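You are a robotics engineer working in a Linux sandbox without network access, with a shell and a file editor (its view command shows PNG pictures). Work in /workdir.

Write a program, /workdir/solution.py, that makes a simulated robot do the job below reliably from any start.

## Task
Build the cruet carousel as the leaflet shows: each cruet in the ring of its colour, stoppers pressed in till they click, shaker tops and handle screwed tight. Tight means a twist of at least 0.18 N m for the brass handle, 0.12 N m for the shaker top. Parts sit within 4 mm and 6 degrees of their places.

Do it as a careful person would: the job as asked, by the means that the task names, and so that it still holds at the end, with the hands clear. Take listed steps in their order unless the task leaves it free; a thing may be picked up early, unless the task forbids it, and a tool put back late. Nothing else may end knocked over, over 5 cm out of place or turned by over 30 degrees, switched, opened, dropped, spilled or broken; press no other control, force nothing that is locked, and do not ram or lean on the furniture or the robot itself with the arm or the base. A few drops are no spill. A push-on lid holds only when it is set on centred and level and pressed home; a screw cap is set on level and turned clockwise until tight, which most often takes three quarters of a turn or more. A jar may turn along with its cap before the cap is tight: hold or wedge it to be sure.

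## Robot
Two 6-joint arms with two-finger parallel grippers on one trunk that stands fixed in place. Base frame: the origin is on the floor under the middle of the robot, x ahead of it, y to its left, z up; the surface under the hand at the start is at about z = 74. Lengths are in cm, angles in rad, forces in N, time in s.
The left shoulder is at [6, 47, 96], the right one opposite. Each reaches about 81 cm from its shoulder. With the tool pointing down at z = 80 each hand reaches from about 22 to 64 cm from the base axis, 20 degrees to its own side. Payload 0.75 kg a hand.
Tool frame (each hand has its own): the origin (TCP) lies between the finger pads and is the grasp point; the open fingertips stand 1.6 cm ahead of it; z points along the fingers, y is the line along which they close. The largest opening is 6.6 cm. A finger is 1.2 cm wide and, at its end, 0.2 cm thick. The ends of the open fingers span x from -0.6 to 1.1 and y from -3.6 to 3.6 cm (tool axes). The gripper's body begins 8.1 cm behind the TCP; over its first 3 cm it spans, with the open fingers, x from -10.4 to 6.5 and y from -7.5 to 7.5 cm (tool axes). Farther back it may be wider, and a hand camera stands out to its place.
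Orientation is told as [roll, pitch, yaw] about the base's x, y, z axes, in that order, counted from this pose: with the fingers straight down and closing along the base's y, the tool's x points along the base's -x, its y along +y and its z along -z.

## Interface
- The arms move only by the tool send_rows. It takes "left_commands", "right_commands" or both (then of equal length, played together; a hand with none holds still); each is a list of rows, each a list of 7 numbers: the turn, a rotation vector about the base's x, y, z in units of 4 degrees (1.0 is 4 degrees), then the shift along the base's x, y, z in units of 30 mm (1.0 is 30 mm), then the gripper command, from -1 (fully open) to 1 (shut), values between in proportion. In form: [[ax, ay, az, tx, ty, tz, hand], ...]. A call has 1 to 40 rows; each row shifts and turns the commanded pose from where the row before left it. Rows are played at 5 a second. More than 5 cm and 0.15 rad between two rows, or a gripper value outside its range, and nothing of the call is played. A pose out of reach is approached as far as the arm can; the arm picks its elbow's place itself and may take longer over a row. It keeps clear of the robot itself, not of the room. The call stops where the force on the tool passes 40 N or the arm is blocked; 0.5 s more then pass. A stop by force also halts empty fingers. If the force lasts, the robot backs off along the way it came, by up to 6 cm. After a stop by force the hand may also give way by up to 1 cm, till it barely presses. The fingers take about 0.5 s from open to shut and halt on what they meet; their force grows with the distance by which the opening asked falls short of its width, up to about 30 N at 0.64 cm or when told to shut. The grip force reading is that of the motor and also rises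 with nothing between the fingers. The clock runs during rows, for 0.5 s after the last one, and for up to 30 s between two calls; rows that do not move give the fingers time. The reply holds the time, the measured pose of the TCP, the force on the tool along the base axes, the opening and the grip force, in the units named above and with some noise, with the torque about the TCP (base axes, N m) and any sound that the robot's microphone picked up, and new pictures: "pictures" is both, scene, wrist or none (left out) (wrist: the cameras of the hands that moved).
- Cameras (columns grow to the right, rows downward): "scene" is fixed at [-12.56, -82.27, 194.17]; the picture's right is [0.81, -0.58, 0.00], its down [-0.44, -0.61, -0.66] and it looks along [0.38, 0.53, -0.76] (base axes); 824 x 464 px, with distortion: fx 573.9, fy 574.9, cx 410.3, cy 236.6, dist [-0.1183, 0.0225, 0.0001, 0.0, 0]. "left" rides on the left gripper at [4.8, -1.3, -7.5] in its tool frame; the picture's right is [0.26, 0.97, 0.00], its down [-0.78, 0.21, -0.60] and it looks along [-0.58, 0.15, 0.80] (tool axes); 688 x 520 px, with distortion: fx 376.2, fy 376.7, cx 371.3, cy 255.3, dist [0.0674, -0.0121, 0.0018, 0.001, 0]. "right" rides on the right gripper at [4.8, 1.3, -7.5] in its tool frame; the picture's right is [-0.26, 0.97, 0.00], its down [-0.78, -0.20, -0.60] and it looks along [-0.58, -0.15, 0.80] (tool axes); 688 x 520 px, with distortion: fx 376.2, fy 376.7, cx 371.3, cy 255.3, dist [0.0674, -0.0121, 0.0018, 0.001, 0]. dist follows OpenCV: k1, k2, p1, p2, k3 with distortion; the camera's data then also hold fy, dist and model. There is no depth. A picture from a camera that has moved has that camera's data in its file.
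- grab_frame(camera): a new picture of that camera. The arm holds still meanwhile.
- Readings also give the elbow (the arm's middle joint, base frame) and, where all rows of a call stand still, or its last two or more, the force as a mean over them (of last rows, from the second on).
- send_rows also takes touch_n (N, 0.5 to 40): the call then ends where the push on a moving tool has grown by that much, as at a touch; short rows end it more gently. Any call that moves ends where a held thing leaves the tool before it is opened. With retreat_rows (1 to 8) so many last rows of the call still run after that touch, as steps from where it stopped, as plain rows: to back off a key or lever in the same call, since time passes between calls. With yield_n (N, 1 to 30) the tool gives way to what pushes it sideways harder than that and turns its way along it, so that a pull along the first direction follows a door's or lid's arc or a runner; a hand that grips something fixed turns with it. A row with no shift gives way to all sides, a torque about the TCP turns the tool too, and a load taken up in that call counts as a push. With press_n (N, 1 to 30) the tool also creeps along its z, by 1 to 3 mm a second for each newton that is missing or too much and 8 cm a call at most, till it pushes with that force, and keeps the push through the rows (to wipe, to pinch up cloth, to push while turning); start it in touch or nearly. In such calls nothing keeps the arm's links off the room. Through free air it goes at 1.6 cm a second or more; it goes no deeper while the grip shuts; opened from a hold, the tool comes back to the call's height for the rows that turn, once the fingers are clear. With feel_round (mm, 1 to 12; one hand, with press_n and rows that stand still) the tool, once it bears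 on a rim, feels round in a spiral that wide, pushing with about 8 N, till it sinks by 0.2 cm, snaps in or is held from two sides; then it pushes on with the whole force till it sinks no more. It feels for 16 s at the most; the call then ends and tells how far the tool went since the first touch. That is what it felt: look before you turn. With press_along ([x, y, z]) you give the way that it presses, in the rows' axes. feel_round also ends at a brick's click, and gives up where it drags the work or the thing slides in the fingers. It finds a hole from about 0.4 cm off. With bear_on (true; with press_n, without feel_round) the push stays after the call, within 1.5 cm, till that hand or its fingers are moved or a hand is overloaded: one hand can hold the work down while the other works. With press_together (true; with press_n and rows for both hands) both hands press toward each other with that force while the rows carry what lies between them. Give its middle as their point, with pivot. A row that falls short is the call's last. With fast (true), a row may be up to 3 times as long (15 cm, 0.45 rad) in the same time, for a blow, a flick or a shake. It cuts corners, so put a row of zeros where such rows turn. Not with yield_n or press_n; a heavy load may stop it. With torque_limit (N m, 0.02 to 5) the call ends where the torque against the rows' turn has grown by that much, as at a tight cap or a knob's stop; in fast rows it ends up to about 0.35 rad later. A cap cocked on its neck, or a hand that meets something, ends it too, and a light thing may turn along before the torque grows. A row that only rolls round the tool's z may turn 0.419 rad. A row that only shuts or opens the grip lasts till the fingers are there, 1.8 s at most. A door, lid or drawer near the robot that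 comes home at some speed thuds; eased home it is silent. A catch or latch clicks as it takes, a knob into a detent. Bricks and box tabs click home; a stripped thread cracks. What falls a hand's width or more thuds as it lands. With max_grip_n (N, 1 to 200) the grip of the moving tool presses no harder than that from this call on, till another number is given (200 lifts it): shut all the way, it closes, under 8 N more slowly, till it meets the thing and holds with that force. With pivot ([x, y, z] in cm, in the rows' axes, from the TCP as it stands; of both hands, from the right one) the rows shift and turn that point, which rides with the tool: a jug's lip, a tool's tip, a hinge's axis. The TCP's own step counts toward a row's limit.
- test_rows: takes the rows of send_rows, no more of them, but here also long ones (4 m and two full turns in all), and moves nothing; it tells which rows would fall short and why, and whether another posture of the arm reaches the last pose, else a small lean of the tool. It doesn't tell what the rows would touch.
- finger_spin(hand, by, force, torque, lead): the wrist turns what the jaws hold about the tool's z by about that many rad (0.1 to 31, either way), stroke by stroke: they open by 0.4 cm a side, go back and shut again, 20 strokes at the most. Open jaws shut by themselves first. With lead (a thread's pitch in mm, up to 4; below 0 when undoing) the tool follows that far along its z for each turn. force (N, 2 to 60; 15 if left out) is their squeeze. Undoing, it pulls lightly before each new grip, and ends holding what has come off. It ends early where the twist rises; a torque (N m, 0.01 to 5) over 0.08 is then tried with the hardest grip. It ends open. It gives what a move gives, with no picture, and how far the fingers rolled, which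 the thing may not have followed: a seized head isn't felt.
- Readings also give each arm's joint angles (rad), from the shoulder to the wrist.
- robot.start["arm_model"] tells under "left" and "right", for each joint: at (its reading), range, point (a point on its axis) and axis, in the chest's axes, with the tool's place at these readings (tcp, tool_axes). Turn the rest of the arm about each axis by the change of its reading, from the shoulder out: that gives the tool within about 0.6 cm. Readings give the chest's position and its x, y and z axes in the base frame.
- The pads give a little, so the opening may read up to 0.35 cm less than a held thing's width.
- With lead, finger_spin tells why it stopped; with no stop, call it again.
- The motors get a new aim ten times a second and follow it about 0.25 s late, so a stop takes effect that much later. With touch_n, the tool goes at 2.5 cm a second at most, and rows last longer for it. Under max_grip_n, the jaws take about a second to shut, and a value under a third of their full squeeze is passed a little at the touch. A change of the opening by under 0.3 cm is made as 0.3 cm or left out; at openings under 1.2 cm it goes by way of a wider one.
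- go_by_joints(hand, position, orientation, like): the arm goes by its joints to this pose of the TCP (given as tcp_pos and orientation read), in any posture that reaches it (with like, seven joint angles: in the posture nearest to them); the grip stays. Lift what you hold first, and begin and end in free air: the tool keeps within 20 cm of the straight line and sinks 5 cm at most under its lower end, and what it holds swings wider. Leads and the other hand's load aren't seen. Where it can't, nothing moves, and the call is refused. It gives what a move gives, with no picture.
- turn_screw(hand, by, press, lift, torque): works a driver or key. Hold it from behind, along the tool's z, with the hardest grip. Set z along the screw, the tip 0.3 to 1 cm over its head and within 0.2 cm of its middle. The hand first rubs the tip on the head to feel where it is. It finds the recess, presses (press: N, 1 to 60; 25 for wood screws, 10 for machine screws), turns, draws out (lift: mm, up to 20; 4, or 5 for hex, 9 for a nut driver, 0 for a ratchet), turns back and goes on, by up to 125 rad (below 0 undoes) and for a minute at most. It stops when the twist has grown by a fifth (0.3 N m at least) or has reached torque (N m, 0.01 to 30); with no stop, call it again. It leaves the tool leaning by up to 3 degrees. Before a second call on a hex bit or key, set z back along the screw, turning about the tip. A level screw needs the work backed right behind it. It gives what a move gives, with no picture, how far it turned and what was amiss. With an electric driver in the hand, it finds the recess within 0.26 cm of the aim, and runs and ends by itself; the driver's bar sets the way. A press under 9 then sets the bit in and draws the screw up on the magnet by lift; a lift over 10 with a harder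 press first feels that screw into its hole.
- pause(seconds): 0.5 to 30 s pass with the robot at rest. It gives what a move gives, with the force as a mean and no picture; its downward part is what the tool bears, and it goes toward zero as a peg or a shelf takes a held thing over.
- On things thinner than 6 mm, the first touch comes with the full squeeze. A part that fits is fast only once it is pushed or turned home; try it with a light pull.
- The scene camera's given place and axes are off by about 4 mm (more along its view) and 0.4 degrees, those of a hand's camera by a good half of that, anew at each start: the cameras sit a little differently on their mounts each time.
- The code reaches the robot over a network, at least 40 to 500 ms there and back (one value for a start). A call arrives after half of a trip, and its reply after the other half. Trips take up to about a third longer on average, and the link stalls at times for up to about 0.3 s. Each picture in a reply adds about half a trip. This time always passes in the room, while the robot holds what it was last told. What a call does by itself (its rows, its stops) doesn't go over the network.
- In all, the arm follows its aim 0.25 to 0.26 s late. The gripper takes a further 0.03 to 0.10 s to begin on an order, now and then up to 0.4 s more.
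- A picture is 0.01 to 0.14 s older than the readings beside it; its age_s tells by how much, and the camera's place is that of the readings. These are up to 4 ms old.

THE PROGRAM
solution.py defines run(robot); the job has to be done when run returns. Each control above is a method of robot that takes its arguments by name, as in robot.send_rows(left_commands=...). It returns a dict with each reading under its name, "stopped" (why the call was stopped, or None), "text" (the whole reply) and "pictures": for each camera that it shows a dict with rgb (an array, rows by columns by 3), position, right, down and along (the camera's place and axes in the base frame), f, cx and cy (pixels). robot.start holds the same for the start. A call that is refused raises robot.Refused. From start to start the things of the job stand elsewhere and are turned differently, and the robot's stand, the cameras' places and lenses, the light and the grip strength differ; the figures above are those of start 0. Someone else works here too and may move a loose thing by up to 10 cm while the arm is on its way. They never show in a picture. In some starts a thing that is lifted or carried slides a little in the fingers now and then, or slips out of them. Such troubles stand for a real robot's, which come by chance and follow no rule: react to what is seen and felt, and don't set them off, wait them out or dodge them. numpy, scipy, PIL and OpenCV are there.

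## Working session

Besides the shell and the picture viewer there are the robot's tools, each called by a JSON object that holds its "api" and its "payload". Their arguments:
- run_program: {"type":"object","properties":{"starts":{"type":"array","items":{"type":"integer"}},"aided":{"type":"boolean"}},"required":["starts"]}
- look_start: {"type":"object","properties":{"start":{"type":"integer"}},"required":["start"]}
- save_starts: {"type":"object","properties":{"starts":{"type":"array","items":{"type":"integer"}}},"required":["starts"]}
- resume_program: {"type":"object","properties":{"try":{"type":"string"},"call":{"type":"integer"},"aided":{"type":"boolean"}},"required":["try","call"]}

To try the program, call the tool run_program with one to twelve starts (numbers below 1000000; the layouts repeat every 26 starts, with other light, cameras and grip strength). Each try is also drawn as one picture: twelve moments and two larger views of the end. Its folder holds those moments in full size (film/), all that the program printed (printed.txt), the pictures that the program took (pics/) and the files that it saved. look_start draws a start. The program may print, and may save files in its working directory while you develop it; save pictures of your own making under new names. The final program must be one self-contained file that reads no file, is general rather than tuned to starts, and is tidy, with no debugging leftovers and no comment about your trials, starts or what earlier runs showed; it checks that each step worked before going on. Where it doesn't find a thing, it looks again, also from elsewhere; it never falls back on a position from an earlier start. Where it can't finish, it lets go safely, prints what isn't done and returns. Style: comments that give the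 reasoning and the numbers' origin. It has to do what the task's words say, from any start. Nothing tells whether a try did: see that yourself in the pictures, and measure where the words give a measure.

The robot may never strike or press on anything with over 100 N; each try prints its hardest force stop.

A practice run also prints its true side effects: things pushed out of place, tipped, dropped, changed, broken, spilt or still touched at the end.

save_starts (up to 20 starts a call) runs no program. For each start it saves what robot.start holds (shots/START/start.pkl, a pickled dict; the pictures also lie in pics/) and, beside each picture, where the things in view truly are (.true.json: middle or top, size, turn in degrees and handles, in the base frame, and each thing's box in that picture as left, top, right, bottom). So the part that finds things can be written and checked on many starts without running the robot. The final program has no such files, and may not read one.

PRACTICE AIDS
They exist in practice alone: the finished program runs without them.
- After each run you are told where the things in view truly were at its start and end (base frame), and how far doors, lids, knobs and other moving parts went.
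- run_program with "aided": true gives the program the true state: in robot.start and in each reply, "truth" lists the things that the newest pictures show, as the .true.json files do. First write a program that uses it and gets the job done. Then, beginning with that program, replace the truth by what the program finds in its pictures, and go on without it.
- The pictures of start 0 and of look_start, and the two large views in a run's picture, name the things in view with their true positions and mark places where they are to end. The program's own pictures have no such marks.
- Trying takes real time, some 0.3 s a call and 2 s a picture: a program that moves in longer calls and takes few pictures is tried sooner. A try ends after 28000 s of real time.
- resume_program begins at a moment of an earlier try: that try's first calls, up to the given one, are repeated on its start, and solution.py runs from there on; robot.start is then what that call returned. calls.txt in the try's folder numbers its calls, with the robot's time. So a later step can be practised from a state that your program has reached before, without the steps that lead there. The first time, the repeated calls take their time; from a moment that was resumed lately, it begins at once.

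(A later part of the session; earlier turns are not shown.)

{"api": "run_program", "payload": {"starts": [27,32,39,42,48,50,93,95,72,89], "aided": true}}

```text
start 27: the program ran to its end; ended at 1676 s after 918 calls; force stops 0; side effects: none; picture: runs/035_start27/film.png
truly, at the start (base frame, cm): carousel foot middle [36.4, -3.1, 78.6], turned 101.0 degrees; ball cage middle [48.6, -39.0, 75.4], turned -90.0 degrees; steel ball middle [33.0, 38.5, 75.5], turned 160.0 degrees; steel ball middle [28.9, 33.7, 75.5], turned -120.0 degrees; steel ball middle [26.3, 28.8, 75.5], turned -90.0 degrees; steel ball middle [26.3, 24.2, 75.5], turned -90.0 degrees; steel ball middle [26.3, 19.6, 75.5], turned -90.0 degrees; steel ball middle [26.3, 15.0, 75.5], turned -90.0 degrees; bamboo platter middle [43.3, 22.7, 76.1], turned -90.0 degrees; brass collar middle [39.4, 38.8, 74.9], turned -94.0 degrees; soy bottle middle [51.9, -27.0, 78.3], turned 170.0 degrees; vinegar bottle middle [37.8, -43.1, 78.3], turned 108.0 degrees; chilli pot middle [44.3, -20.3, 76.9], turned -90.0 degrees; chilli pot lid middle [38.9, -28.9, 75.9], turned -106.0 degrees; salt shaker middle [45.1, -28.9, 77.5], turned 72.0 degrees; pepper shaker middle [37.8, -18.7, 77.5], turned 8.0 degrees
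truly, at the end (base frame, cm): carousel foot middle [30.9, 0.7, 78.6], turned 104.0 degrees; bamboo platter middle [30.9, 0.7, 79.2], turned -57.0 degrees; brass collar middle [30.9, 0.7, 81.3], turned -110.0 degrees; soy bottle middle [36.7, 4.3, 82.4], turned -127.0 degrees; vinegar bottle middle [29.3, 7.3, 82.4], turned 26.0 degrees; chilli pot middle [24.1, 1.2, 81.0], turned -81.0 degrees; chilli pot lid middle [24.1, 1.2, 84.1], turned 144.0 degrees; salt shaker middle [28.5, -5.7, 81.6], turned 126.0 degrees; pepper shaker middle [36.2, -3.5, 81.6], turned 81.0 degrees; brass handle middle [30.9, 0.7, 84.8], turned -172.0 degrees; bottle stopper middle [29.3, 7.3, 86.5], turned -171.0 degrees; bottle stopper middle [36.7, 4.3, 86.5], turned -71.0 degrees; shaker top middle [36.2, -3.5, 84.1], turned 36.0 degrees; shaker top middle [28.5, -5.7, 84.1], turned -132.0 degrees; cruet tray middle [39.8, -31.5, 74.6], turned -90.0 degrees; bearing tray middle [39.8, 26.5, 74.6], turned -90.0 degrees
[499] Looking again, since the soy is not where it was.
[918] The carousel is built.

start 32: the program ran to its end; ended at 1719 s after 910 calls; force stops 0; side effects: none; picture: runs/035_start32/film.png
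truly, at the start (base frame, cm): carousel foot middle [51.7, -10.5, 78.6], turned -83.0 degrees; ball cage middle [58.6, -49.0, 75.4], turned -90.0 degrees; steel ball middle [39.9, 12.9, 75.5], turned 2.0 degrees; steel ball middle [39.9, 25.4, 75.5], turned -41.0 degrees; steel ball middle [44.7, 25.4, 75.5], turned 53.0 degrees; steel ball middle [35.5, 14.1, 75.5], turned -88.0 degrees; steel ball middle [35.6, 9.5, 75.5], turned -88.0 degrees; steel ball middle [35.7, 4.9, 75.5], turned -88.0 degrees; bamboo platter middle [52.5, 13.0, 76.1], turned -88.0 degrees; brass collar middle [49.5, 27.6, 74.9], turned 147.0 degrees; soy bottle middle [62.3, -30.3, 78.3], turned -90.0 degrees; vinegar bottle middle [62.3, -37.7, 78.3], turned -90.0 degrees; chilli pot middle [47.0, -53.6, 76.9], turned -58.0 degrees; chilli pot lid middle [43.1, -36.4, 75.9], turned 169.0 degrees; salt shaker middle [54.3, -37.7, 77.5], turned -90.0 degrees; pepper shaker middle [48.6, -28.4, 77.5], turned 12.0 degrees
truly, at the end (base frame, cm): carousel foot middle [36.3, -8.9, 78.6], turned -67.0 degrees; ball cage middle [36.4, -8.9, 76.5], turned 103.0 degrees; steel ball middle [40.8, -10.3, 76.6], turned 100.0 degrees; steel ball middle [39.8, -5.8, 76.6], turned -47.0 degrees; bamboo platter middle [36.3, -8.9, 79.2], turned 98.0 degrees; brass collar middle [36.3, -8.9, 81.3], turned 102.0 degrees; soy bottle middle [29.5, -9.8, 82.4], turned -159.0 degrees; vinegar bottle middle [35.1, -15.5, 82.4], turned 110.0 degrees; chilli pot middle [42.2, -12.0, 81.0], turned 154.0 degrees; chilli pot lid middle [42.2, -12.0, 84.1], turned 51.0 degrees; salt shaker middle [41.1, -4.2, 81.6], turned 150.0 degrees; pepper shaker middle [33.3, -2.9, 81.6], turned -112.0 degrees; brass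 handle middle [36.3, -8.9, 84.8], turned -164.0 degrees; bottle stopper middle [29.5, -9.8, 86.5], turned 67.0 degrees; bottle stopper middle [35.1, -15.5, 86.5], turned -89.0 degrees; shaker top middle [41.1, -4.2, 84.1], turned -149.0 degrees
[570] Looking again, since the vinegar is not where it was.
[910] The carousel is built.

start 39: the program ran to its end; ended at 1684 s after 923 calls; force stops 0; side effects: none; picture: runs/035_start39/film.png
truly, at the start (base frame, cm): carousel foot middle [46.1, -3.2, 78.6], turned -82.0 degrees; ball cage middle [53.6, -39.0, 75.4], turned -90.0 degrees; steel ball middle [30.8, 39.0, 75.5], turned -93.0 degrees; steel ball middle [34.2, 30.9, 75.5], turned 161.0 degrees; steel ball middle [30.4, 29.8, 75.5], turned -93.0 degrees; steel ball middle [30.2, 25.2, 75.5], turned -93.0 degrees; steel ball middle [30.0, 20.6, 75.5], turned -93.0 degrees; steel ball middle [29.8, 16.0, 75.5], turned -93.0 degrees; bamboo platter middle [47.1, 22.9, 76.1], turned -93.0 degrees; brass collar middle [39.0, 39.1, 74.9], turned 72.0 degrees; soy bottle middle [56.4, -21.4, 78.3], turned 151.0 degrees; vinegar bottle middle [57.3, -27.7, 78.3], turned -90.0 degrees; chilli pot middle [47.8, -27.3, 76.9], turned -2.0 degrees; chilli pot lid middle [41.0, -27.7, 75.9], turned -90.0 degrees; salt shaker middle [33.2, -43.1, 77.5], turned 141.0 degrees; pepper shaker middle [36.8, -18.7, 77.5], turned -137.0 degrees
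truly, at the end (base frame, cm): bamboo platter middle [31.9, 0.4, 79.2], turned -68.0 degrees; brass collar middle [32.0, 0.4, 81.3], turned -11.0 degrees; soy bottle middle [38.2, 2.9, 82.4], turned -123.0 degrees; vinegar bottle middle [31.3, 7.2, 82.4], turned -162.0 degrees; chilli pot middle [25.3, 2.1, 81.0], turned -43.0 degrees; chilli pot lid middle [25.3, 2.1, 84.1], turned -132.0 degrees; salt shaker middle [28.3, -5.4, 81.6], turned -153.0 degrees; pepper shaker middle [36.4, -4.8, 81.6], turned -61.0 degrees; brass handle middle [32.0, 0.4, 84.8], turned 110.0 degrees; bottle stopper middle [38.2, 2.9, 86.5], turned -44.0 degrees; bottle stopper middle [31.3, 7.2, 86.5], turned 53.0 degrees; shaker top middle [28.3, -5.4, 84.1], turned -143.0 degrees; shaker top middle [36.4, -4.8, 84.1], turned -119.0 degrees; cruet tray middle [44.8, -31.5, 74.6], turned -90.0 degrees; bearing tray middle [43.8, 26.9, 74.6], turned -93.0 degrees; red napkin middle [71.5, 31.1, 76.3], its own corners [[67.6, 33.8, 74.1], [71.3, 21.4, 74.1], [75.8, 32.7, 77.9], [74.8, 42.9, 74.4]], 18% lying open
[266] Looking again, since the collar slipped out of the hand.
[923] The carousel is built.

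start 42: the program ran to its end; ended at 2191 s after 1020 calls; force stops 0; side effects: none; picture: runs/035_start42/film.png
truly, at the start (base frame, cm): carousel foot middle [46.7, -7.1, 78.6], turned -163.0 degrees; ball cage middle [58.6, -44.0, 75.4], turned -90.0 degrees; steel ball middle [38.8, 33.8, 75.5], turned -75.0 degrees; steel ball middle [36.3, 28.4, 75.5], turned -90.0 degrees; steel ball middle [36.3, 23.8, 75.5], turned -90.0 degrees; steel ball middle [36.3, 19.2, 75.5], turned -90.0 degrees; steel ball middle [36.3, 14.6, 75.5], turned -90.0 degrees; steel ball middle [36.3, 10.0, 75.5], turned -90.0 degrees; bamboo platter middle [53.3, 17.7, 76.1], turned -90.0 degrees; brass collar middle [45.3, 32.5, 74.9], turned -90.0 degrees; soy bottle middle [60.4, -23.4, 78.3], turned -69.0 degrees; vinegar bottle middle [52.6, -23.9, 78.3], turned 164.0 degrees; chilli pot middle [36.9, -48.5, 76.9], turned -175.0 degrees; chilli pot lid middle [48.2, -33.2, 75.9], turned -44.0 degrees; salt shaker middle [57.8, -33.9, 77.5], turned 2.0 degrees; pepper shaker middle [45.2, -24.2, 77.5], turned -63.0 degrees
truly, at the end (base frame, cm): carousel foot middle [37.6, -3.7, 78.6], turned -163.0 degrees; ball cage middle [37.7, -3.6, 76.5], turned -70.0 degrees; steel ball middle [33.2, -2.8, 76.6], turned 108.0 degrees; steel ball middle [40.7, -0.1, 76.6], turned -104.0 degrees; steel ball middle [36.2, 0.7, 76.6], turned 18.0 degrees; bamboo platter middle [37.7, -3.6, 79.2], turned -177.0 degrees; brass collar middle [37.6, -3.7, 81.3], turned -151.0 degrees; soy bottle middle [38.1, -10.5, 82.4], turned -89.0 degrees; vinegar bottle middle [44.2, -5.3, 82.4], turned -82.0 degrees; chilli pot middle [41.4, 2.2, 81.0], turned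 109.0 degrees; chilli pot lid middle [41.3, 2.2, 84.1], turned 86.0 degrees; salt shaker middle [33.5, 1.6, 81.6], turned -26.0 degrees; pepper shaker middle [31.3, -6.1, 81.6], turned -121.0 degrees; brass handle middle [37.7, -3.7, 84.8], turned -103.0 degrees; bottle stopper middle [44.2, -5.3, 86.5], turned 49.0 degrees; bottle stopper middle [38.1, -10.5, 86.5], turned 165.0 degrees
[535] Looking again, since the chilli slipped out of the hand.
[661] Looking again, since the fingers missed the stopper.
[1020] The carousel is built.

start 48: the program ran to its end; ended at 1734 s after 878 calls; force stops 0; side effects: none; picture: runs/035_start48/film.png
truly, at the start (base frame, cm): carousel foot middle [46.2, 0.4, 78.6], turned -4.0 degrees; ball cage middle [53.6, -34.0, 75.4], turned -90.0 degrees; steel ball middle [54.3, 44.4, 75.5], turned 61.0 degrees; steel ball middle [34.9, 40.9, 75.5], turned 47.0 degrees; steel ball middle [34.8, 36.5, 75.5], turned 78.0 degrees; steel ball middle [30.0, 31.4, 75.5], turned -93.0 degrees; steel ball middle [29.8, 26.8, 75.5], turned -93.0 degrees; steel ball middle [29.6, 22.2, 75.5], turned -93.0 degrees; bamboo platter middle [46.9, 29.0, 76.1], turned -93.0 degrees; brass collar middle [40.8, 44.4, 74.9], turned -133.0 degrees; soy bottle middle [57.3, -15.3, 78.3], turned -90.0 degrees; vinegar bottle middle [31.7, -39.0, 78.3], turned 170.0 degrees; chilli pot middle [50.3, -15.1, 76.9], turned -177.0 degrees; chilli pot lid middle [41.0, -22.7, 75.9], turned -90.0 degrees; salt shaker middle [48.0, -21.7, 77.5], turned 108.0 degrees; pepper shaker middle [38.9, -14.0, 77.5], turned -16.0 degrees
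truly, at the end (base frame, cm): carousel foot middle [32.2, -0.6, 78.6], turned -20.0 degrees; bamboo platter middle [32.2, -0.6, 79.2], turned -67.0 degrees; brass collar middle [32.2, -0.6, 81.3], turned 169.0 degrees; soy bottle middle [38.4, 2.0, 82.4], turned 21.0 degrees; vinegar bottle middle [31.6, 6.3, 82.4], turned 115.0 degrees; chilli pot middle [25.5, 1.0, 81.0], turned 143.0 degrees; chilli pot lid middle [25.5, 1.0, 84.1], turned -131.0 degrees; salt shaker middle [28.7, -6.5, 81.6], turned 175.0 degrees; pepper shaker middle [36.6, -5.7, 81.6], turned 74.0 degrees; brass handle middle [32.2, -0.6, 84.8], turned 177.0 degrees; bottle stopper middle [38.4, 2.0, 86.5], turned 42.0 degrees; bottle stopper middle [31.6, 6.3, 86.5], turned 143.0 degrees; shaker top middle [28.7, -6.5, 84.1], turned 73.0 degrees; shaker top middle [36.6, -5.7, 84.1], turned 85.0 degrees; bearing tray middle [43.6, 33.0, 74.6], turned -93.0 degrees; cruet tray middle [44.8, -26.5, 74.6], turned -90.0 degrees
[878] The carousel is built.

start 50: the program ran to its end; ended at 1899 s after 972 calls; force stops 0; side effects: none; picture: runs/035_start50/film.png
truly, at the start (base frame, cm): carousel foot middle [38.5, 2.0, 78.6], turned 27.0 degrees; ball cage middle [53.6, -34.0, 75.4], turned -90.0 degrees; steel ball middle [46.4, 40.1, 75.5], turned 8.0 degrees; steel ball middle [38.2, 41.6, 75.5], turned 149.0 degrees; steel ball middle [31.3, 33.8, 75.5], turned -90.0 degrees; steel ball middle [35.1, 32.6, 75.5], turned -20.0 degrees; steel ball middle [31.3, 24.6, 75.5], turned -90.0 degrees; steel ball middle [31.3, 20.0, 75.5], turned -90.0 degrees; bamboo platter middle [48.3, 27.7, 76.1], turned -90.0 degrees; brass collar middle [44.1, 44.2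, 74.9], turned -170.0 degrees; soy bottle middle [57.2, -16.3, 78.3], turned 20.0 degrees; vinegar bottle middle [55.9, -23.7, 78.3], turned -30.0 degrees; chilli pot middle [49.3, -15.3, 76.9], turned -90.0 degrees; chilli pot lid middle [41.0, -22.7, 75.9], turned -90.0 degrees; salt shaker middle [49.3, -22.7, 77.5], turned -90.0 degrees; pepper shaker middle [43.0, -13.6, 77.5], turned -102.0 degrees
truly, at the end (base frame, cm): carousel foot middle [32.7, -0.9, 78.6], turned 25.0 degrees; ball cage middle [32.7, -0.9, 76.5], turned 117.0 degrees; steel ball middle [30.7, 3.2, 76.6], turned 148.0 degrees; steel ball middle [35.1, 3.0, 76.6], turned -156.0 degrees; steel ball middle [28.1, -0.6, 76.6], turned 5.0 degrees; steel ball middle [37.3, -1.0, 76.6], turned -102.0 degrees; steel ball middle [30.3, -4.8, 76.6], turned 100.0 degrees; bamboo platter middle [32.7, -0.9, 79.2], turned -180.0 degrees; brass collar middle [32.7, -0.9, 81.3], turned -166.0 degrees; soy bottle middle [32.7, -7.7, 82.4], turned 19.0 degrees; vinegar bottle middle [39.2, -2.9, 82.4], turned 101.0 degrees; chilli pot middle [36.7, 4.7, 81.0], turned -135.0 degrees; chilli pot lid middle [36.7, 4.7, 84.1], turned 38.0 degrees; salt shaker middle [28.7, 4.7, 81.6], turned -140.0 degrees; pepper shaker middle [26.2, -3.0, 81.6], turned -126.0 degrees; brass handle middle [32.7, -0.9, 84.8], turned 17.0 degrees
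[565] Looking again, since the chilli slipped out of the hand.
[972] The carousel is built.

start 93: the program ran to its end; ended at 1974 s after 1049 calls; force stops 0; side effects: none; picture: runs/035_start93/film.png
truly, at the start (base frame, cm): carousel foot middle [50.5, -1.1, 78.6], turned -95.0 degrees; ball cage middle [58.6, -39.0, 75.4], turned -90.0 degrees; steel ball middle [36.3, 38.0, 75.5], turned -90.0 degrees; steel ball middle [48.9, 32.7, 75.5], turned 32.0 degrees; steel ball middle [40.3, 27.4, 75.5], turned 164.0 degrees; steel ball middle [43.0, 35.3, 75.5], turned -150.0 degrees; steel ball middle [36.3, 19.6, 75.5], turned -90.0 degrees; steel ball middle [36.3, 15.0, 75.5], turned -90.0 degrees; bamboo platter middle [53.3, 22.7, 76.1], turned -90.0 degrees; brass collar middle [51.1, 37.5, 74.9], turned 134.0 degrees; soy bottle middle [60.6, -20.8, 78.3], turned 124.0 degrees; vinegar bottle middle [62.3, -27.7, 78.3], turned -90.0 degrees; chilli pot middle [54.3, -20.3, 76.9], turned -90.0 degrees; chilli pot lid middle [45.3, -26.7, 75.9], turned -54.0 degrees; salt shaker middle [54.3, -27.7, 77.5], turned -90.0 degrees; pepper shaker middle [46.0, -20.3, 77.5], turned -90.0 degrees
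truly, at the end (base frame, cm): carousel foot middle [37.7, -0.3, 78.6], turned -83.0 degrees; ball cage middle [37.7, -0.3, 76.5], turned -25.0 degrees; steel ball middle [37.3, 4.3, 76.6], turned -67.0 degrees; steel ball middle [33.6, 1.7, 76.6], turned 73.0 degrees; bamboo platter middle [37.7, -0.4, 79.2], turned -160.0 degrees; brass collar middle [37.7, -0.3, 81.3], turned 86.0 degrees; soy bottle middle [39.9, -6.7, 82.4], turned 118.0 degrees; vinegar bottle middle [44.6, -0.2, 82.4], turned 143.0 degrees; chilli pot middle [39.6, 6.2, 81.0], turned 139.0 degrees; chilli pot lid middle [39.7, 6.3, 84.1], turned 176.0 degrees; salt shaker middle [32.2, 3.4, 81.6], turned -96.0 degrees; pepper shaker middle [32.3, -4.6, 81.6], turned -104.0 degrees; brass handle middle [37.7, -0.3, 84.8], turned 126.0 degrees; bottle stopper middle [39.9, -6.7, 86.5], turned -163.0 degrees; bottle stopper middle [44.6, -0.2, 86.5], turned 76.0 degrees; shaker top middle [32.3, -4.6, 84.1], turned 172.0 degrees
[1049] The carousel is built.

start 95: the program ran to its end; ended at 1734 s after 944 calls; force stops 0; side effects: none; picture: runs/035_start95/film.png
truly, at the start (base frame, cm): carousel foot middle [47.9, 2.7, 78.6], turned 68.0 degrees; ball cage middle [53.6, -34.0, 75.4], turned -90.0 degrees; steel ball middle [31.3, 43.0, 75.5], turned -90.0 degrees; steel ball middle [35.5, 36.0, 75.5], turned -54.0 degrees; steel ball middle [31.3, 33.8, 75.5], turned -90.0 degrees; steel ball middle [31.3, 29.2, 75.5], turned -90.0 degrees; steel ball middle [31.3, 24.6, 75.5], turned -90.0 degrees; steel ball middle [31.3, 20.0, 75.5], turned -90.0 degrees; bamboo platter middle [48.3, 27.7, 76.1], turned -90.0 degrees; brass collar middle [40.0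, 44.2, 74.9], turned -77.0 degrees; soy bottle middle [57.3, -15.3, 78.3], turned -90.0 degrees; vinegar bottle middle [57.3, -22.7, 78.3], turned -90.0 degrees; chilli pot middle [49.3, -15.3, 76.9], turned -90.0 degrees; chilli pot lid middle [41.0, -22.7, 75.9], turned -90.0 degrees; salt shaker middle [49.3, -22.7, 77.5], turned -90.0 degrees; pepper shaker middle [41.0, -15.3, 77.5], turned -90.0 degrees
truly, at the end (base frame, cm): carousel foot middle [32.6, -0.5, 78.6], turned 54.0 degrees; ball cage middle [32.6, -0.4, 76.5], turned -80.0 degrees; steel ball middle [29.1, -3.4, 76.6], turned -130.0 degrees; steel ball middle [37.0, -2.0, 76.6], turned -170.0 degrees; steel ball middle [28.3, 1.2, 76.6], turned 132.0 degrees; steel ball middle [31.9, 4.1, 76.6], turned 35.0 degrees; bamboo platter middle [32.6, -0.5, 79.2], turned -176.0 degrees; brass collar middle [32.6, -0.5, 81.3], turned -70.0 degrees; soy bottle middle [33.1, -7.2, 82.4], turned -86.0 degrees; vinegar bottle middle [39.3, -2.1, 82.4], turned 45.0 degrees; chilli pot middle [36.1, 5.3, 81.0], turned -105.0 degrees; chilli pot lid middle [36.1, 5.3, 84.1], turned 27.0 degrees; salt shaker middle [28.3, 4.7, 81.6], turned -138.0 degrees; pepper shaker middle [26.3, -3.1, 81.6], turned -142.0 degrees; brass handle middle [32.6, -0.5, 84.8], turned 176.0 degrees; bottle stopper middle [39.3, -2.1, 86.5], turned -34.0 degrees
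[944] The carousel is built.

start 72: the program ran to its end; ended at 1779 s after 915 calls; force stops 0; side effects: none; picture: runs/035_start72/film.png
truly, at the start (base frame, cm): carousel foot middle [53.3, -12.6, 78.6], turned -83.0 degrees; ball cage middle [54.2, -48.5, 75.4], turned -178.0 degrees; steel ball middle [36.3, 28.0, 75.5], turned -90.0 degrees; steel ball middle [40.9, 20.5, 75.5], turned 74.0 degrees; steel ball middle [36.3, 18.8, 75.5], turned -90.0 degrees; steel ball middle [40.0, 26.3, 75.5], turned -68.0 degrees; steel ball middle [36.3, 9.6, 75.5], turned -90.0 degrees; steel ball middle [36.3, 5.0, 75.5], turned -90.0 degrees; bamboo platter middle [53.3, 12.7, 76.1], turned -90.0 degrees; brass collar middle [56.5, 29.2, 74.9], turned -95.0 degrees; soy bottle middle [62.3, -30.3, 78.3], turned -90.0 degrees; vinegar bottle middle [53.7, -36.0, 78.3], turned 32.0 degrees; chilli pot middle [51.3, -28.9, 76.9], turned 170.0 degrees; chilli pot lid middle [46.9, -35.4, 75.9], turned 4.0 degrees; salt shaker middle [44.0, -53.1, 77.5], turned 2.0 degrees; pepper shaker middle [43.1, -29.2, 77.5], turned -150.0 degrees
truly, at the end (base frame, cm): carousel foot middle [37.2, -8.5, 78.6], turned -67.0 degrees; ball cage middle [37.2, -8.6, 76.5], turned -28.0 degrees; steel ball middle [37.2, -4.0, 76.6], turned -22.0 degrees; bamboo platter middle [37.2, -8.6, 79.2], turned 170.0 degrees; brass collar middle [37.2, -8.5, 81.3], turned -101.0 degrees; soy bottle middle [36.0, -15.3, 82.4], turned -113.0 degrees; vinegar bottle middle [43.2, -11.7, 82.4], turned 38.0 degrees; chilli pot middle [42.1, -3.8, 81.0], turned 54.0 degrees; chilli pot lid middle [42.0, -3.8, 84.1], turned -21.0 degrees; salt shaker middle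 [34.4, -2.5, 81.6], turned -11.0 degrees; pepper shaker middle [30.5, -9.5, 81.6], turned 157.0 degrees; brass handle middle [37.2, -8.5, 84.8], turned -166.0 degrees; bottle stopper middle [36.0, -15.3, 86.5], turned 102.0 degrees; bottle stopper middle [43.2, -11.7, 86.5], turned 64.0 degrees; shaker top middle [30.5, -9.5, 84.1], turned 63.0 degrees; shaker top middle [34.4, -2.5, 84.1], turned -145.0 degrees
[915] The carousel is built.

start 89: the program ran to its end; ended at 1706 s after 941 calls; force stops 0; side effects: none; picture: runs/035_start89/film.png
truly, at the start (base frame, cm): carousel foot middle [50.4, 8.1, 78.6], turned -22.0 degrees; ball cage middle [63.6, -29.0, 75.4], turned -90.0 degrees; steel ball middle [41.3, 48.0, 75.5], turned -90.0 degrees; steel ball middle [41.3, 43.4, 75.5], turned -90.0 degrees; steel ball middle [45.5, 39.1, 75.5], turned -92.0 degrees; steel ball middle [41.3, 34.2, 75.5], turned -90.0 degrees; steel ball middle [41.3, 29.6, 75.5], turned -90.0 degrees; steel ball middle [41.3, 25.0, 75.5], turned -90.0 degrees; bamboo platter middle [58.3, 32.7, 76.1], turned -90.0 degrees; brass collar middle [51.5, 49.2, 74.9], turned 9.0 degrees; soy bottle middle [52.2, -33.9, 78.3], turned -149.0 degrees; vinegar bottle middle [67.3, -17.7, 78.3], turned -90.0 degrees; chilli pot middle [57.4, -12.8, 76.9], turned 2.0 degrees; chilli pot lid middle [48.6, -17.5, 75.9], turned 134.0 degrees; salt shaker middle [55.7, -18.9, 77.5], turned -22.0 degrees; pepper shaker middle [51.0, -10.3, 77.5], turned -90.0 degrees
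truly, at the end (base frame, cm): bamboo platter middle [42.9, 4.4, 79.2], turned -102.0 degrees; brass collar middle [42.9, 4.4, 81.3], turned -118.0 degrees; soy bottle middle [49.6, 3.0, 82.4], turned 7.0 degrees; vinegar bottle middle [46.4, 10.3, 82.4], turned 50.0 degrees; chilli pot middle [38.3, 9.5, 81.0], turned -79.0 degrees; chilli pot lid middle [38.3, 9.5, 84.1], turned 48.0 degrees; salt shaker middle [36.8, 1.7, 81.6], turned 26.0 degrees; pepper shaker middle [43.7, -2.3, 81.6], turned -55.0 degrees; brass handle middle [42.9, 4.4, 84.9], turned -56.0 degrees; bottle stopper middle [49.6, 3.0, 86.5], turned 31.0 degrees; bottle stopper middle [46.4, 10.3, 86.5], turned -142.0 degrees; shaker top middle [36.8, 1.7, 84.1], turned 40.0 degrees; shaker top middle [43.7, -2.3, 84.1], turned 160.0 degrees; bearing tray middle [54.8, 36.5, 74.6], turned -90.0 degrees; cruet tray middle [54.8, -21.5, 74.6], turned -90.0 degrees
[941] The carousel is built.
```

```bash
cd /workdir; cp -r src dev/src_old10; for d in runs/035_*; do echo "== $d"; grep -E "heard|PRINT|== END|!!" $d/log.txt | cut -c1-170; done
```

```text
== runs/035_start27
 499  876.8 PRINT Looking again, since the soy is not where it was.
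 649 1134.6  !! heard: snap
 686 1195.4  !! heard: snap
 918 1676.3 PRINT The carousel is built.
 918 1676.3 == END cpu 167 MB 274 min 52.7
== runs/035_start32
 570 1052.3 PRINT Looking again, since the vinegar is not where it was.
 663 1207.6  !! heard: snap
 701 1281.0  !! heard: snap
 910 1718.6 PRINT The carousel is built.
 910 1718.6 == END cpu 151 MB 279 min 53.5
== runs/035_start39
 265  442.0   !! stopped in row 7 (left hand): the held thing left the tool; the commanded pose is now the measured one
 266  443.0 PRINT Looking again, since the collar slipped out of the hand.
 657 1133.2  !! heard: snap
 705 1225.3  !! heard: snap
 923 1683.5 PRINT The carousel is built.
 923 1683.5 == END cpu 159 MB 280 min 52.4
== runs/035_start42
 534 1134.2   !! stopped in row 5 (right hand): the held thing left the tool; the commanded pose is now the measured one
 535 1135.5 PRINT Looking again, since the chilli slipped out of the hand.
 661 1388.8 PRINT Looking again, since the fingers missed the stopper.
 750 1586.6  !! heard: snap
 783 1650.2  !! heard: snap
1020 2191.2 PRINT The carousel is built.
1020 2191.2 == END cpu 201 MB 277 min 63.6
== runs/035_start48
 613 1158.1  !! heard: snap
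 661 1257.2  !! heard: snap
 878 1733.8 PRINT The carousel is built.
 878 1733.8 == END cpu 154 MB 456 min 53.7
== runs/035_start50
 564 1071.1   !! stopped in row 5 (right hand): the held thing left the tool; the commanded pose is now the measured one
 565 1072.2 PRINT Looking again, since the chilli slipped out of the hand.
 691 1294.9  !! heard: snap
 723 1347.0  !! heard: snap
 972 1899.4 PRINT The carousel is built.
 972 1899.4 == END cpu 176 MB 296 min 57.3
== runs/035_start72
 640 1200.0  !! heard: snap
 702 1316.7  !! heard: snap
 915 1779.0 PRINT The carousel is built.
 915 1779.0 == END cpu 172 MB 293 min 54.9
== runs/035_start89
 662 1158.8  !! heard: snap
 726 1275.6  !! heard: snap
 941 1706.1 PRINT The carousel is built.
 941 1706.1 == END cpu 185 MB 436 min 54.3
== runs/035_start93
 356  638.7  !! stopped in row 26 (right hand): the torque grew by the amount asked; the commanded pose is now the measured one
 733 1325.1  !! heard: snap
 814 1481.8  !! heard: snap
1049 1974.2 PRINT The carousel is built.
1049 1974.2 == END cpu 199 MB 294 min 60.0
== runs/035_start95
 664 1170.6  !! heard: snap
 727 1295.9  !! heard: snap
 944 1733.8 PRINT The carousel is built.
 944 1733.8 == END cpu 168 MB 282 min 53.8
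```

```bash
cd /workdir/dev; cat z2.py; cat z1.py | head -40; ls ../runs/035_start27 ../runs/035_start27/film; cat ../runs/035_start27/printed.txt
```

```text
from v import *
ims=[]
for d in sorted(glob.glob('/workdir/runs/%s*'%sys.argv[1])):
    R=Run(os.path.basename(d)); V,T,L=R.snap(10**6)
    foot=[t for t in T if t.kind=='foot'][0]
    for v in V[:2]:
        im=zoom(v,foot.pose.p+UP*7,12,320,()); cv2.putText(im,f'{R.s}:{v.n}',(3,12),0,.45,(0,255,255),1); ims.append(im)
cv2.imwrite('/workdir/v/a.png',mont(ims,4))
import re,glob,sys,numpy as np
for d in sorted(glob.glob('/workdir/runs/%s*'%sys.argv[1])):
    L=open(d+'/log.txt').read().splitlines(); out=[]; hold=[]
    for i,l in enumerate(L):
        if '<hover_over' in l:
            sh=np.array(re.search(r'\[(.*)\]',l).group(1).split(),float); P=[]
            for m in L[i+1:i+8]:
                if '.push' in m: P.append(np.array(re.search(r'miss \[(.*?)\]',m).group(1).split(),float))
                else: break
            if P and (np.linalg.norm(sh[:2])>.55 or max(np.linalg.norm(p[:2]) for p in P)>4): out.append('%s sh %.1f miss %s'%(l.split()[0],np.linalg.norm(sh[:2])*10,' '.join('%.1f'%np.linalg.norm(p[:2]) for p in P)))
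        if 'HOLD' in l:
            m=next(m for m in L[i:] if '.measure top' in m); P=[re.search(r'miss (\[.*?\])',x).group(1) for x in L[i-5:i+1] if 'miss' in x and 'bend' not in x]
            hold.append('   HOLD %s %s -> %s'%(l.split()[0],' '.join(P),m.split('measure top')[1]))
    print(d[-7:],' | '.join(out)); print('\n'.join(hold))
../runs/035_start27:
calls.pkl
calls.txt
film
film.png
fits.pkl
log.txt
pics
printed.txt
solution.py
st
views.pkl

../runs/035_start27/film:
00_0s.png
01_38s.png
02_131s.png
03_187s.png
04_271s.png
05_422s.png
06_582s.png
07_892s.png
08_1043s.png
09_1219s.png
10_1505s.png
11_1676s.png
[499] Looking again, since the soy is not where it was.
[918] The carousel is built.
```

```bash
cd /workdir/dev; PYTHONPATH=.:$PYTHONPATH python z2.py 035; PYTHONPATH=.:$PYTHONPATH python z1.py 035 | cut -c1-220
```

```text
start27 
   HOLD 767 [-0.8 -0.1 -2.2] [-1.2  0.4  1.2] [1.6 0.3 0. ] [1.4 1.  0. ] ->  True off [3.2 0.1 3.9] tilt 1.3
   HOLD 878 [-0.3 -1.1 -1.1] [-0.4  2.3  1.4] [-1.  -0.6 -1. ] [-0.3 -0.2 -1.3] ->  True off [-2.   0.4  6.2] tilt 4.6
start32 
   HOLD 776 [ 0.   0.7 -3.3] [-0.3  0.7  4.4] [-1.6 -1.3 -0.2] [-0.7 -1.1 -0. ] ->  True off [ 0.6 -2.8  3.2] tilt 1.5
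   HOLD 871 [ 0.2 -0.3 -4.9] [-0.3  0.4  2.8] [-1.5 -0.1  1.3] [-1.3 -0.2  0.3] ->  True off [ 0.3 -2.1  3.5] tilt 1.8
start39 
   HOLD 777 [-0.2  1.  -2.6] [-1.3 -0.5  2.5] [ 0.1  0.5 -0.6] [ 0.4  1.1 -0.7] ->  True off [0.1 0.5 3.3] tilt 1.0
   HOLD 882 [ 0.7 -0.2 -2. ] [ 0.5 -0.6  2.6] [0.4 0.2 0.7] [0.1 0.6 0.8] ->  True off [-0.5  0.9  3.5] tilt 1.4
start42 56 sh 0.6 miss 1.1 2.8 3.7 4.8
   HOLD 852 [ 3.2  0.9 -3. ] [-0.7 -0.5  3.7] [-1.2 -0.3 -0.6] [-0.6  0.2 -0.3] ->  True off [-1.5 -2.5  3.2] tilt 1.6
   HOLD 979 [ 0.3 -0.4 -3. ] [-3.   0.9  2.9] [ 1.1 -0.5 -0.7] [ 2.2 -1.2  0. ] ->  True off [ 1.8 -0.6  3.3] tilt 1.8
start48 
   HOLD 732 [-1.5  0.2 -2.1] [-0.9  1.2  2. ] [ 1.5  0.5 -1. ] [ 1.6  0.2 -0.9] ->  True off [ 1.2 -1.5  0.7] tilt 1.5
   HOLD 837 [ 2.2 -1.2 -0.9] [-1.  -0.4  1.5] [-0.8 -0.1 -0. ] [-0.6  0.1 -0. ] ->  True off [-0.9  1.5  3.2] tilt 2.9
start50 521 sh 0.9 miss 4.9 3.4 1.5 2.2 | 729 sh 7.0 miss 0.8 1.1 1.9
   HOLD 813 [ 2.6  2.5 -0.1] [ 0.2 -2.   1.6] [-1.8  0.1 -0.2] [-0.6  0.8 -0.4] [ 0.4  0.7 -0.1] ->  True off [ 0.7 -0.8  1.9] tilt 0.8
   HOLD 933 [ 0.4  0.3 -0.8] [-0.8 -1.2  1.7] [ 0.1  0.8 -1. ] [-0.   1.  -1.1] ->  True off [ 1.7 -1.   2.5] tilt 0.7
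start72 845 sh 5.8 miss 1.6 0.8
   HOLD 776 [-0.6 -0.3 -2.1] [1.5 0.1 4.1] [0.5 0.8 1.7] [-0.4  0.1 -2.6] [-0.3  0.1 -3.2] ->  True off [ 0.5 -2.3  4. ] tilt 2.3
   HOLD 877 [-1.2 -1.4 -3.5] [-0.4  1.6  3.6] [-0.  -0.8  0.2] [-0.3 -1.1  0.1] ->  True off [ 1.4 -1.2  2.3] tilt 0.4
start89 
   HOLD 798 [ 0.2 -1.1  0.4] [-1.5 -0.2 -0.6] [-0.3 -0.2 -1.2] ->  True off [-0.2  3.   3.2] tilt 1.2
   HOLD 902 [ 0.2  0.7 -3.4] [-1.1 -0.9  3.4] [ 0.5 -1.  -0.6] [ 0.4 -0.6 -0.7] ->  True off [0.6 2.4 2.5] tilt 1.5
start93 
   HOLD 888 [ 1.5  1.9 -0.8] [-1.9 -0.3  2.7] [ 1.1 -0.  -1.3] [ 1.7 -1.  -1.2] ->  True off [ 0.3 -1.1  0.3] tilt 1.6
   HOLD 1008 [ 0.5 -0.1 -0.6] [-1.1  0.2  1.6] [ 0.8  0.2 -1.3] [ 1.1 -0.1 -1.1] ->  True off [ 1.2 -2.4  2.3] tilt 2.2
start95 581 sh 1.5 miss 4.3 1.6
   HOLD 786 [ 1.3  0.8 -1.5] [-0.9  3.1  2.8] [ 1.6 -0.8  1. ] [ 2.1 -1.1  1.2] ->  True off [ 1.3 -1.4  0.6] tilt 0.7
   HOLD 908 [ 0.2  0.3 -2.7] [ 0.1 -0.3  3.3] [-0.  -0.9 -0. ] [ 0.1 -1.1 -0.5] ->  True off [ 0.2 -1.   0.4] tilt 3.2
```

View /workdir/v/a.png

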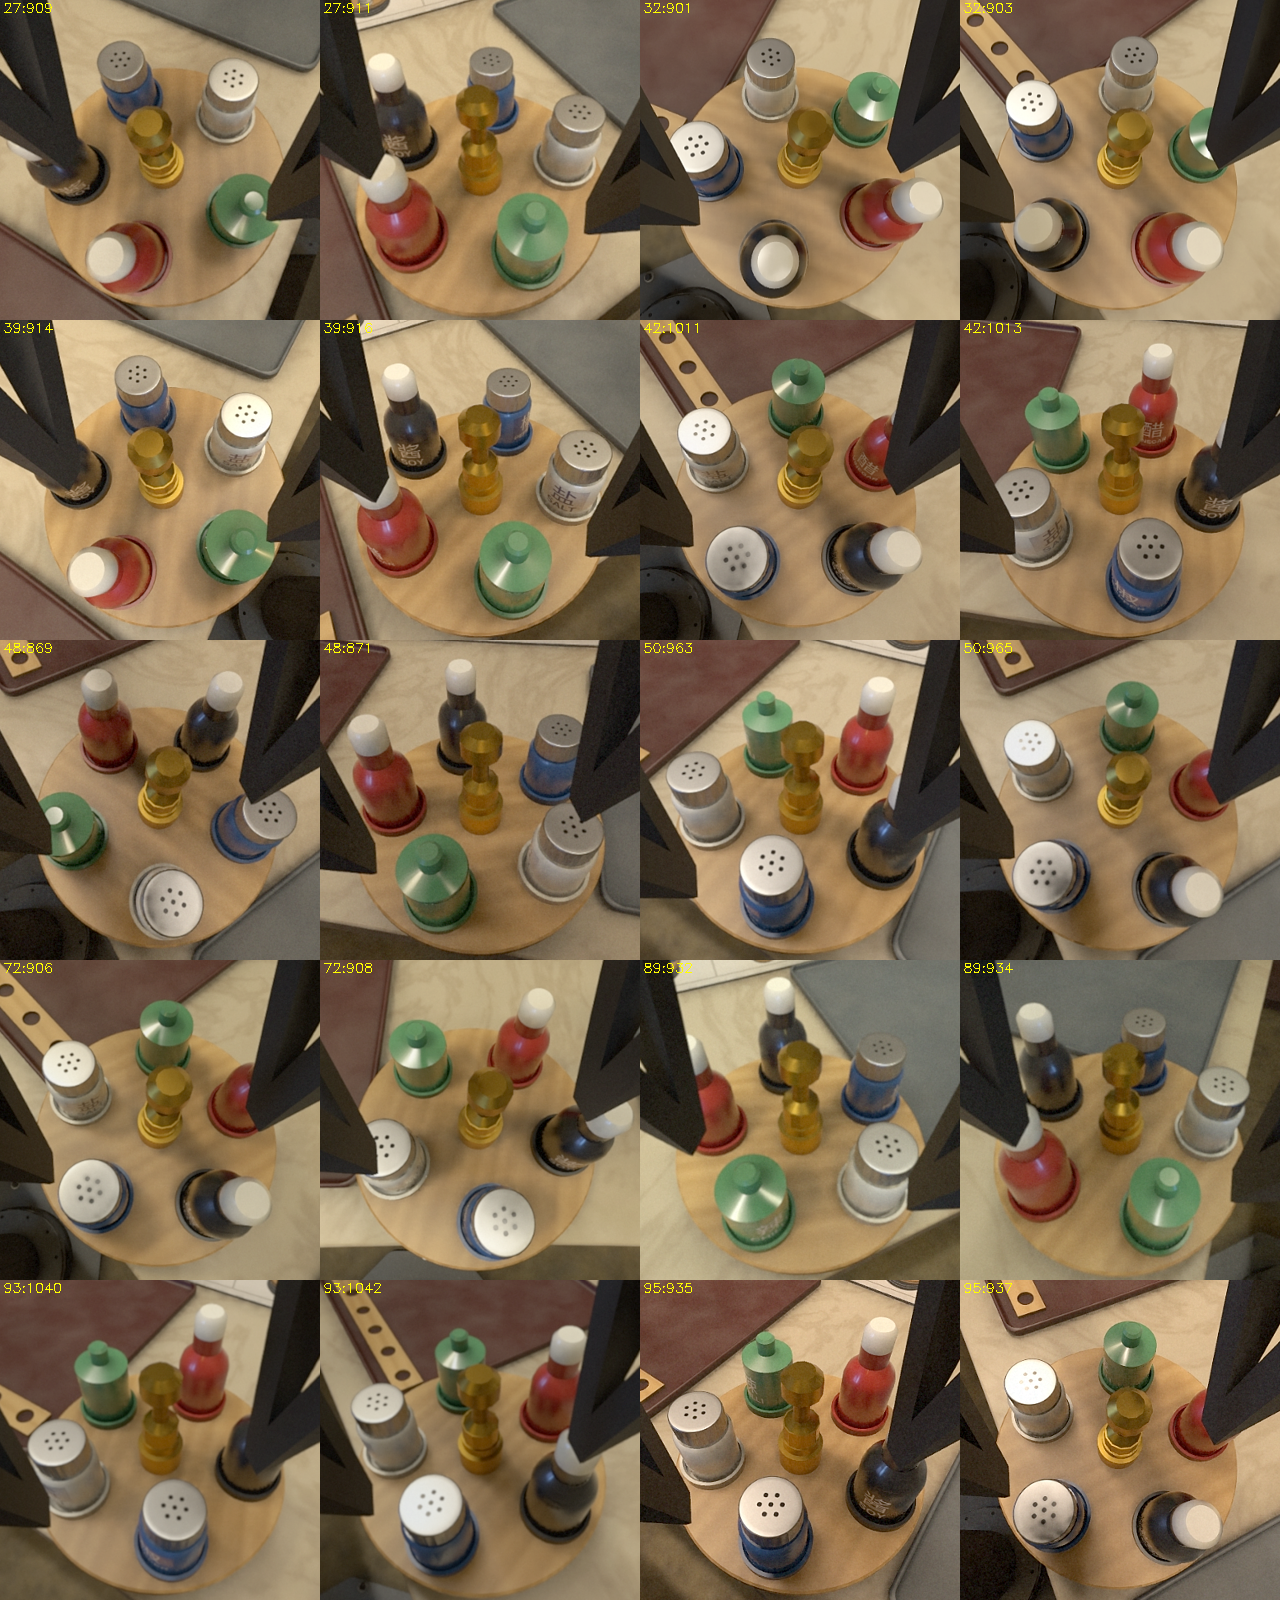

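```bash
cd /workdir/dev; for d in ../runs/035_*; do echo "== $d"; grep -E ">screw |\.turn " $d/log.txt | awk '{ if ($3==">screw") {printf "\n%s %s: ", $1, $4} else printf "%s/%s ", $5, $7 }' | cut -c1-220; echo; done
```

```text
== ../runs/035_start27

289 handle[31.65: 5.18/0.00 10.36/0.00 15.54/0.00 20.72/0.00 25.90/0.00 26.04/0.00 31.22/0.00 36.40/0.00 38.64/0.43 
730 top[27.61: 5.18/0.00 8.40/0.00 9.80/0.47 
826 top[25.12: 5.18/0.00 8.40/0.00 9.59/0.34 

== ../runs/035_start32

329 handle[37.: 5.18/0.00 10.36/0.00 15.54/0.00 20.72/0.00 25.90/0.00 26.04/0.00 31.22/0.00 36.40/0.00 38.78/0.40 
724 top[: 5.18/0.00 8.40/0.00 9.59/0.37 
833 top[41.41: 5.18/0.00 8.40/0.00 9.66/0.31 

== ../runs/035_start39

327 handle[31.72: 5.18/0.00 10.36/0.00 15.54/0.00 20.72/0.00 25.90/0.00 26.04/0.00 31.22/0.00 36.40/0.00 38.85/0.35 
727 top[25.18: 5.18/0.00 8.40/0.00 9.80/0.36 
832 top[24.99: 5.18/0.00 8.40/0.00 9.87/0.32 

== ../runs/035_start42

325 handle[37.62: 5.18/0.00 10.36/0.00 15.54/0.00 20.72/0.00 25.90/0.00 26.04/0.00 31.22/0.00 36.40/0.00 38.57/0.31 
816 top[36.01: 5.18/0.00 8.40/0.00 9.73/0.33 
930 top[34.04: 5.18/0.00 8.40/0.00 9.73/0.36 

== ../runs/035_start48

289 handle[32.27: 5.18/0.00 10.36/0.00 15.54/0.00 20.72/0.00 25.90/0.00 26.04/0.00 31.22/0.00 36.40/0.00 38.43/0.31 
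683 top[26.12: 5.18/0.00 8.40/0.00 9.59/0.32 
800 top[29.28: 5.18/0.00 8.40/0.00 9.73/0.38 

== ../runs/035_start50

294 handle[32.96: 5.18/0.00 10.36/0.00 15.54/0.00 20.72/0.00 25.90/0.00 26.04/0.00 31.22/0.00 36.40/0.00 38.92/0.45 
760 top[29.75: 5.18/0.00 8.40/0.00 9.80/0.48 
882 top[29.88: 5.18/0.00 8.40/0.00 9.66/0.43 

== ../runs/035_start72

322 handle[37.39: 5.18/0.00 10.36/0.00 15.54/0.00 20.72/0.00 25.90/0.00 26.04/0.00 31.22/0.00 36.40/0.00 38.78/0.42 
724 top[: 5.18/0.00 8.40/0.00 9.52/0.31 
829 top[41.81: 5.18/0.00 8.40/0.00 9.73/0.38 

== ../runs/035_start89

304 handle[43.25: 5.18/0.00 8.19/0.00 11.20/0.00 14.21/0.00 17.22/0.00 20.23/0.00 25.41/0.00 26.04/0.00 31.22/0.00 36.40/0.00 36.68/0.54 
762 top[38.58: 5.18/0.00 8.40/0.00 9.73/0.43 
853 top[37.02: 5.18/0.00 8.40/0.00 9.59/0.34 

== ../runs/035_start93

336 handle[37.68: 2.59/0.00 5.39/0.00 8.40/0.00 11.20/0.00 14.21/0.00 17.22/0.00 20.23/0.00 23.24/0.00 26.25/0.00 29.26/0.00 34.44/0.00 38.57/0.38 
838 top[31.16: 5.18/0.00 8.40/0.00 9.80/0.63 
958 top[33.51: 5.18/0.00 8.40/0.00 9.59/0.34 

== ../runs/035_start95

336 handle[32.92: 5.18/0.00 10.36/0.00 15.54/0.00 20.72/0.00 25.90/0.00 26.04/0.00 31.22/0.00 36.40/0.00 38.78/0.33 
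749 top[32.63: 5.18/0.00 8.40/0.00 9.59/0.42 
857 top[29.83: 5.18/0.00 8.40/0.00 9.59/0.36 
```

```bash
cd /workdir/dev; W=150 ./lg 035.42 515 545 | grep -v " fit "; echo; W=150 ./lg 035.50 545 575 | grep -v " fit "; echo;  W=150 ./lg 035.39 250 275 | grep -v " fit "
```

```text
 515 1099.5 .approach R miss [ 0.8 -3.3 1.6] F [0.6 1.3 2.7] z 83.71
 517 1099.5 .look True hold [ 0.32 -0.02 3.4 ] tilt 0.2 w 3.81
 518 1103.3 .approach R miss [-0.7 0.7 -0.1] F [0.2 1.2 2.1] z 83.18
 519 1104.6 .push R miss [-0.2 0.3 0.3] F [1. 0.5 2.7] z 82.33
 520 1105.7 .push R miss [0.3 1. 1.7] F [-1.1 0. 4.6] z 81.81
 525 1110.6 .measure salt True off [-0.9 -0.9 0.4] tilt 0.3
 525 1110.6 == STEP 18 mount a soy cpu 93 MB 277 min 32.5
 525 1110.6 >mount chilli[ 37.11 -48.41 74.5 ] seat[34.77 2.67 78.58] plan(2.16 r 0.00)
 525 1110.6 >pick chilli[ 37.11 -48.41 74.5 ] plan(2.16 r 0.00)
 528 1121.1 .push R miss [-2.1 2.1 -0.6] F [0.6 0.3 2. ] z 82.30
 529 1123.3 .push R miss [-0.4 0.1 -1.7] F [1.4 0.2 3.3] z 78.80
 530 1124.6 .push R miss [-0.5 0. -0.3] F [0.3 0.5 2.6] z 78.30
 531 1126.4 .shut w 3.88 grip 32.8
 532 1127.6 >insert R seat[34.77 2.67 78.58] .
 533 1131.5 .watch L[22.18 17.42 93.09]/0.55
 534 1134.2 !! stopped in row 5 (right hand): the held thing left the tool; the commanded pose is now the measured one
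 535 1135.5 PRINT Looking again, since the chilli slipped out of the hand.
 535 1135.5 == STEP 19 check cpu 95 MB 277 min 33.1
 537 1137.9 >miss chilli[ 37.15 -48.49 85.58]

 546 1038.5 .look True hold [ 0.52 -0.03 3.77] tilt 0.1 w 3.86
 547 1041.8 .approach R miss [ 0.3 -0.6 1.4] F [0.2 1.5 1.9] z 83.53
 548 1042.8 .push R miss [-0.7 0.5 -0. ] F [ 0.8 -0.1 2.5] z 82.68
 549 1043.7 .push R miss [-0.2 1.1 4.2] F [-1. -1.4 9.7] z 82.16
 554 1048.8 .measure vinegar True off [-0.6 -0.1 0.7] tilt 0.3
 554 1048.8 == STEP 20 mount a chilli cpu 96 MB 296 min 31.8
 554 1048.8 >mount chilli[ 49.46 -15.78 74.5 ] seat[37.85 -6.01 78.58] plan(2.36 r 0.00)
 554 1048.8 >pick chilli[ 49.46 -15.78 74.5 ] plan(2.36 r 0.00)
 558 1060.0 .push R miss [-1.3 -1.2 -0. ] F [1. 1.6 2.5] z 82.30
 559 1062.1 .push R miss [-1.4 -0.5 -0.6] F [1.9 1.2 2.9] z 78.80
 560 1063.2 .push R miss [-1.1 -0.4 -2.4] F [-7.2 -6.2 2.4] z 78.30
 561 1064.3 .shut w 3.79 grip 32.8
 562 1065.4 >insert R seat[37.85 -6.01 78.58] .
 563 1069.2 .watch L[31.75 12.94 92.53]/0.55
 564 1071.1 !! stopped in row 5 (right hand): the held thing left the tool; the commanded pose is now the measured one
 565 1072.2 PRINT Looking again, since the chilli slipped out of the hand.
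 565 1072.2 == STEP 21 check cpu 97 MB 296 min 32.3
 567 1074.3 >miss chilli[ 49.01 -15.64 80.33]

 250 416.7 .push L miss [-0.5 -0.4 -0.2] F [ 1.1 -1.9 -0.5] z 83.34
 251 418.9 .push L miss [-0.3 -0.3 2.8] F [ 1.1 -2.4 1.9] z 80.29
 256 423.9 .measure platter True off [ 0.1 0. -0.3] tilt 0.4
 256 423.9 == STEP 12 mount a collar cpu 60 MB 280 min 13.5
 256 423.9 >mount collar[38.96 39.09 74.5 ] seat[31.75 0.35 80.88] plan(2.23 l 0.00)
 256 423.9 >pick collar[38.96 39.09 74.5 ] plan(2.23 l 0.00)
 259 433.2 .push L miss [-0.6 -1.2 -0.2] F [ 1. -1.1 2.2] z 78.23
 260 434.4 .push L miss [-0.5 0. 0.1] F [ 2.3 -0.5 2.7] z 76.73
 261 435.4 .push L miss [-0.8 0.9 0. ] F [-0.8 0.1 2.4] z 76.23
 262 436.4 .shut w 2.68 grip 28.9
 263 437.4 >insert L seat[31.75 0.35 80.88] .
 264 439.6 .watch R[ 33.27 -19.39 97.12]/0.56
 265 442.0 !! stopped in row 7 (left hand): the held thing left the tool; the commanded pose is now the measured one
 266 443.0 PRINT Looking again, since the collar slipped out of the hand.
 266 443.0 == STEP 13 check cpu 61 MB 280 min 13.9
 266 443.0 >miss collar[40.93 25.58 79.52]
```

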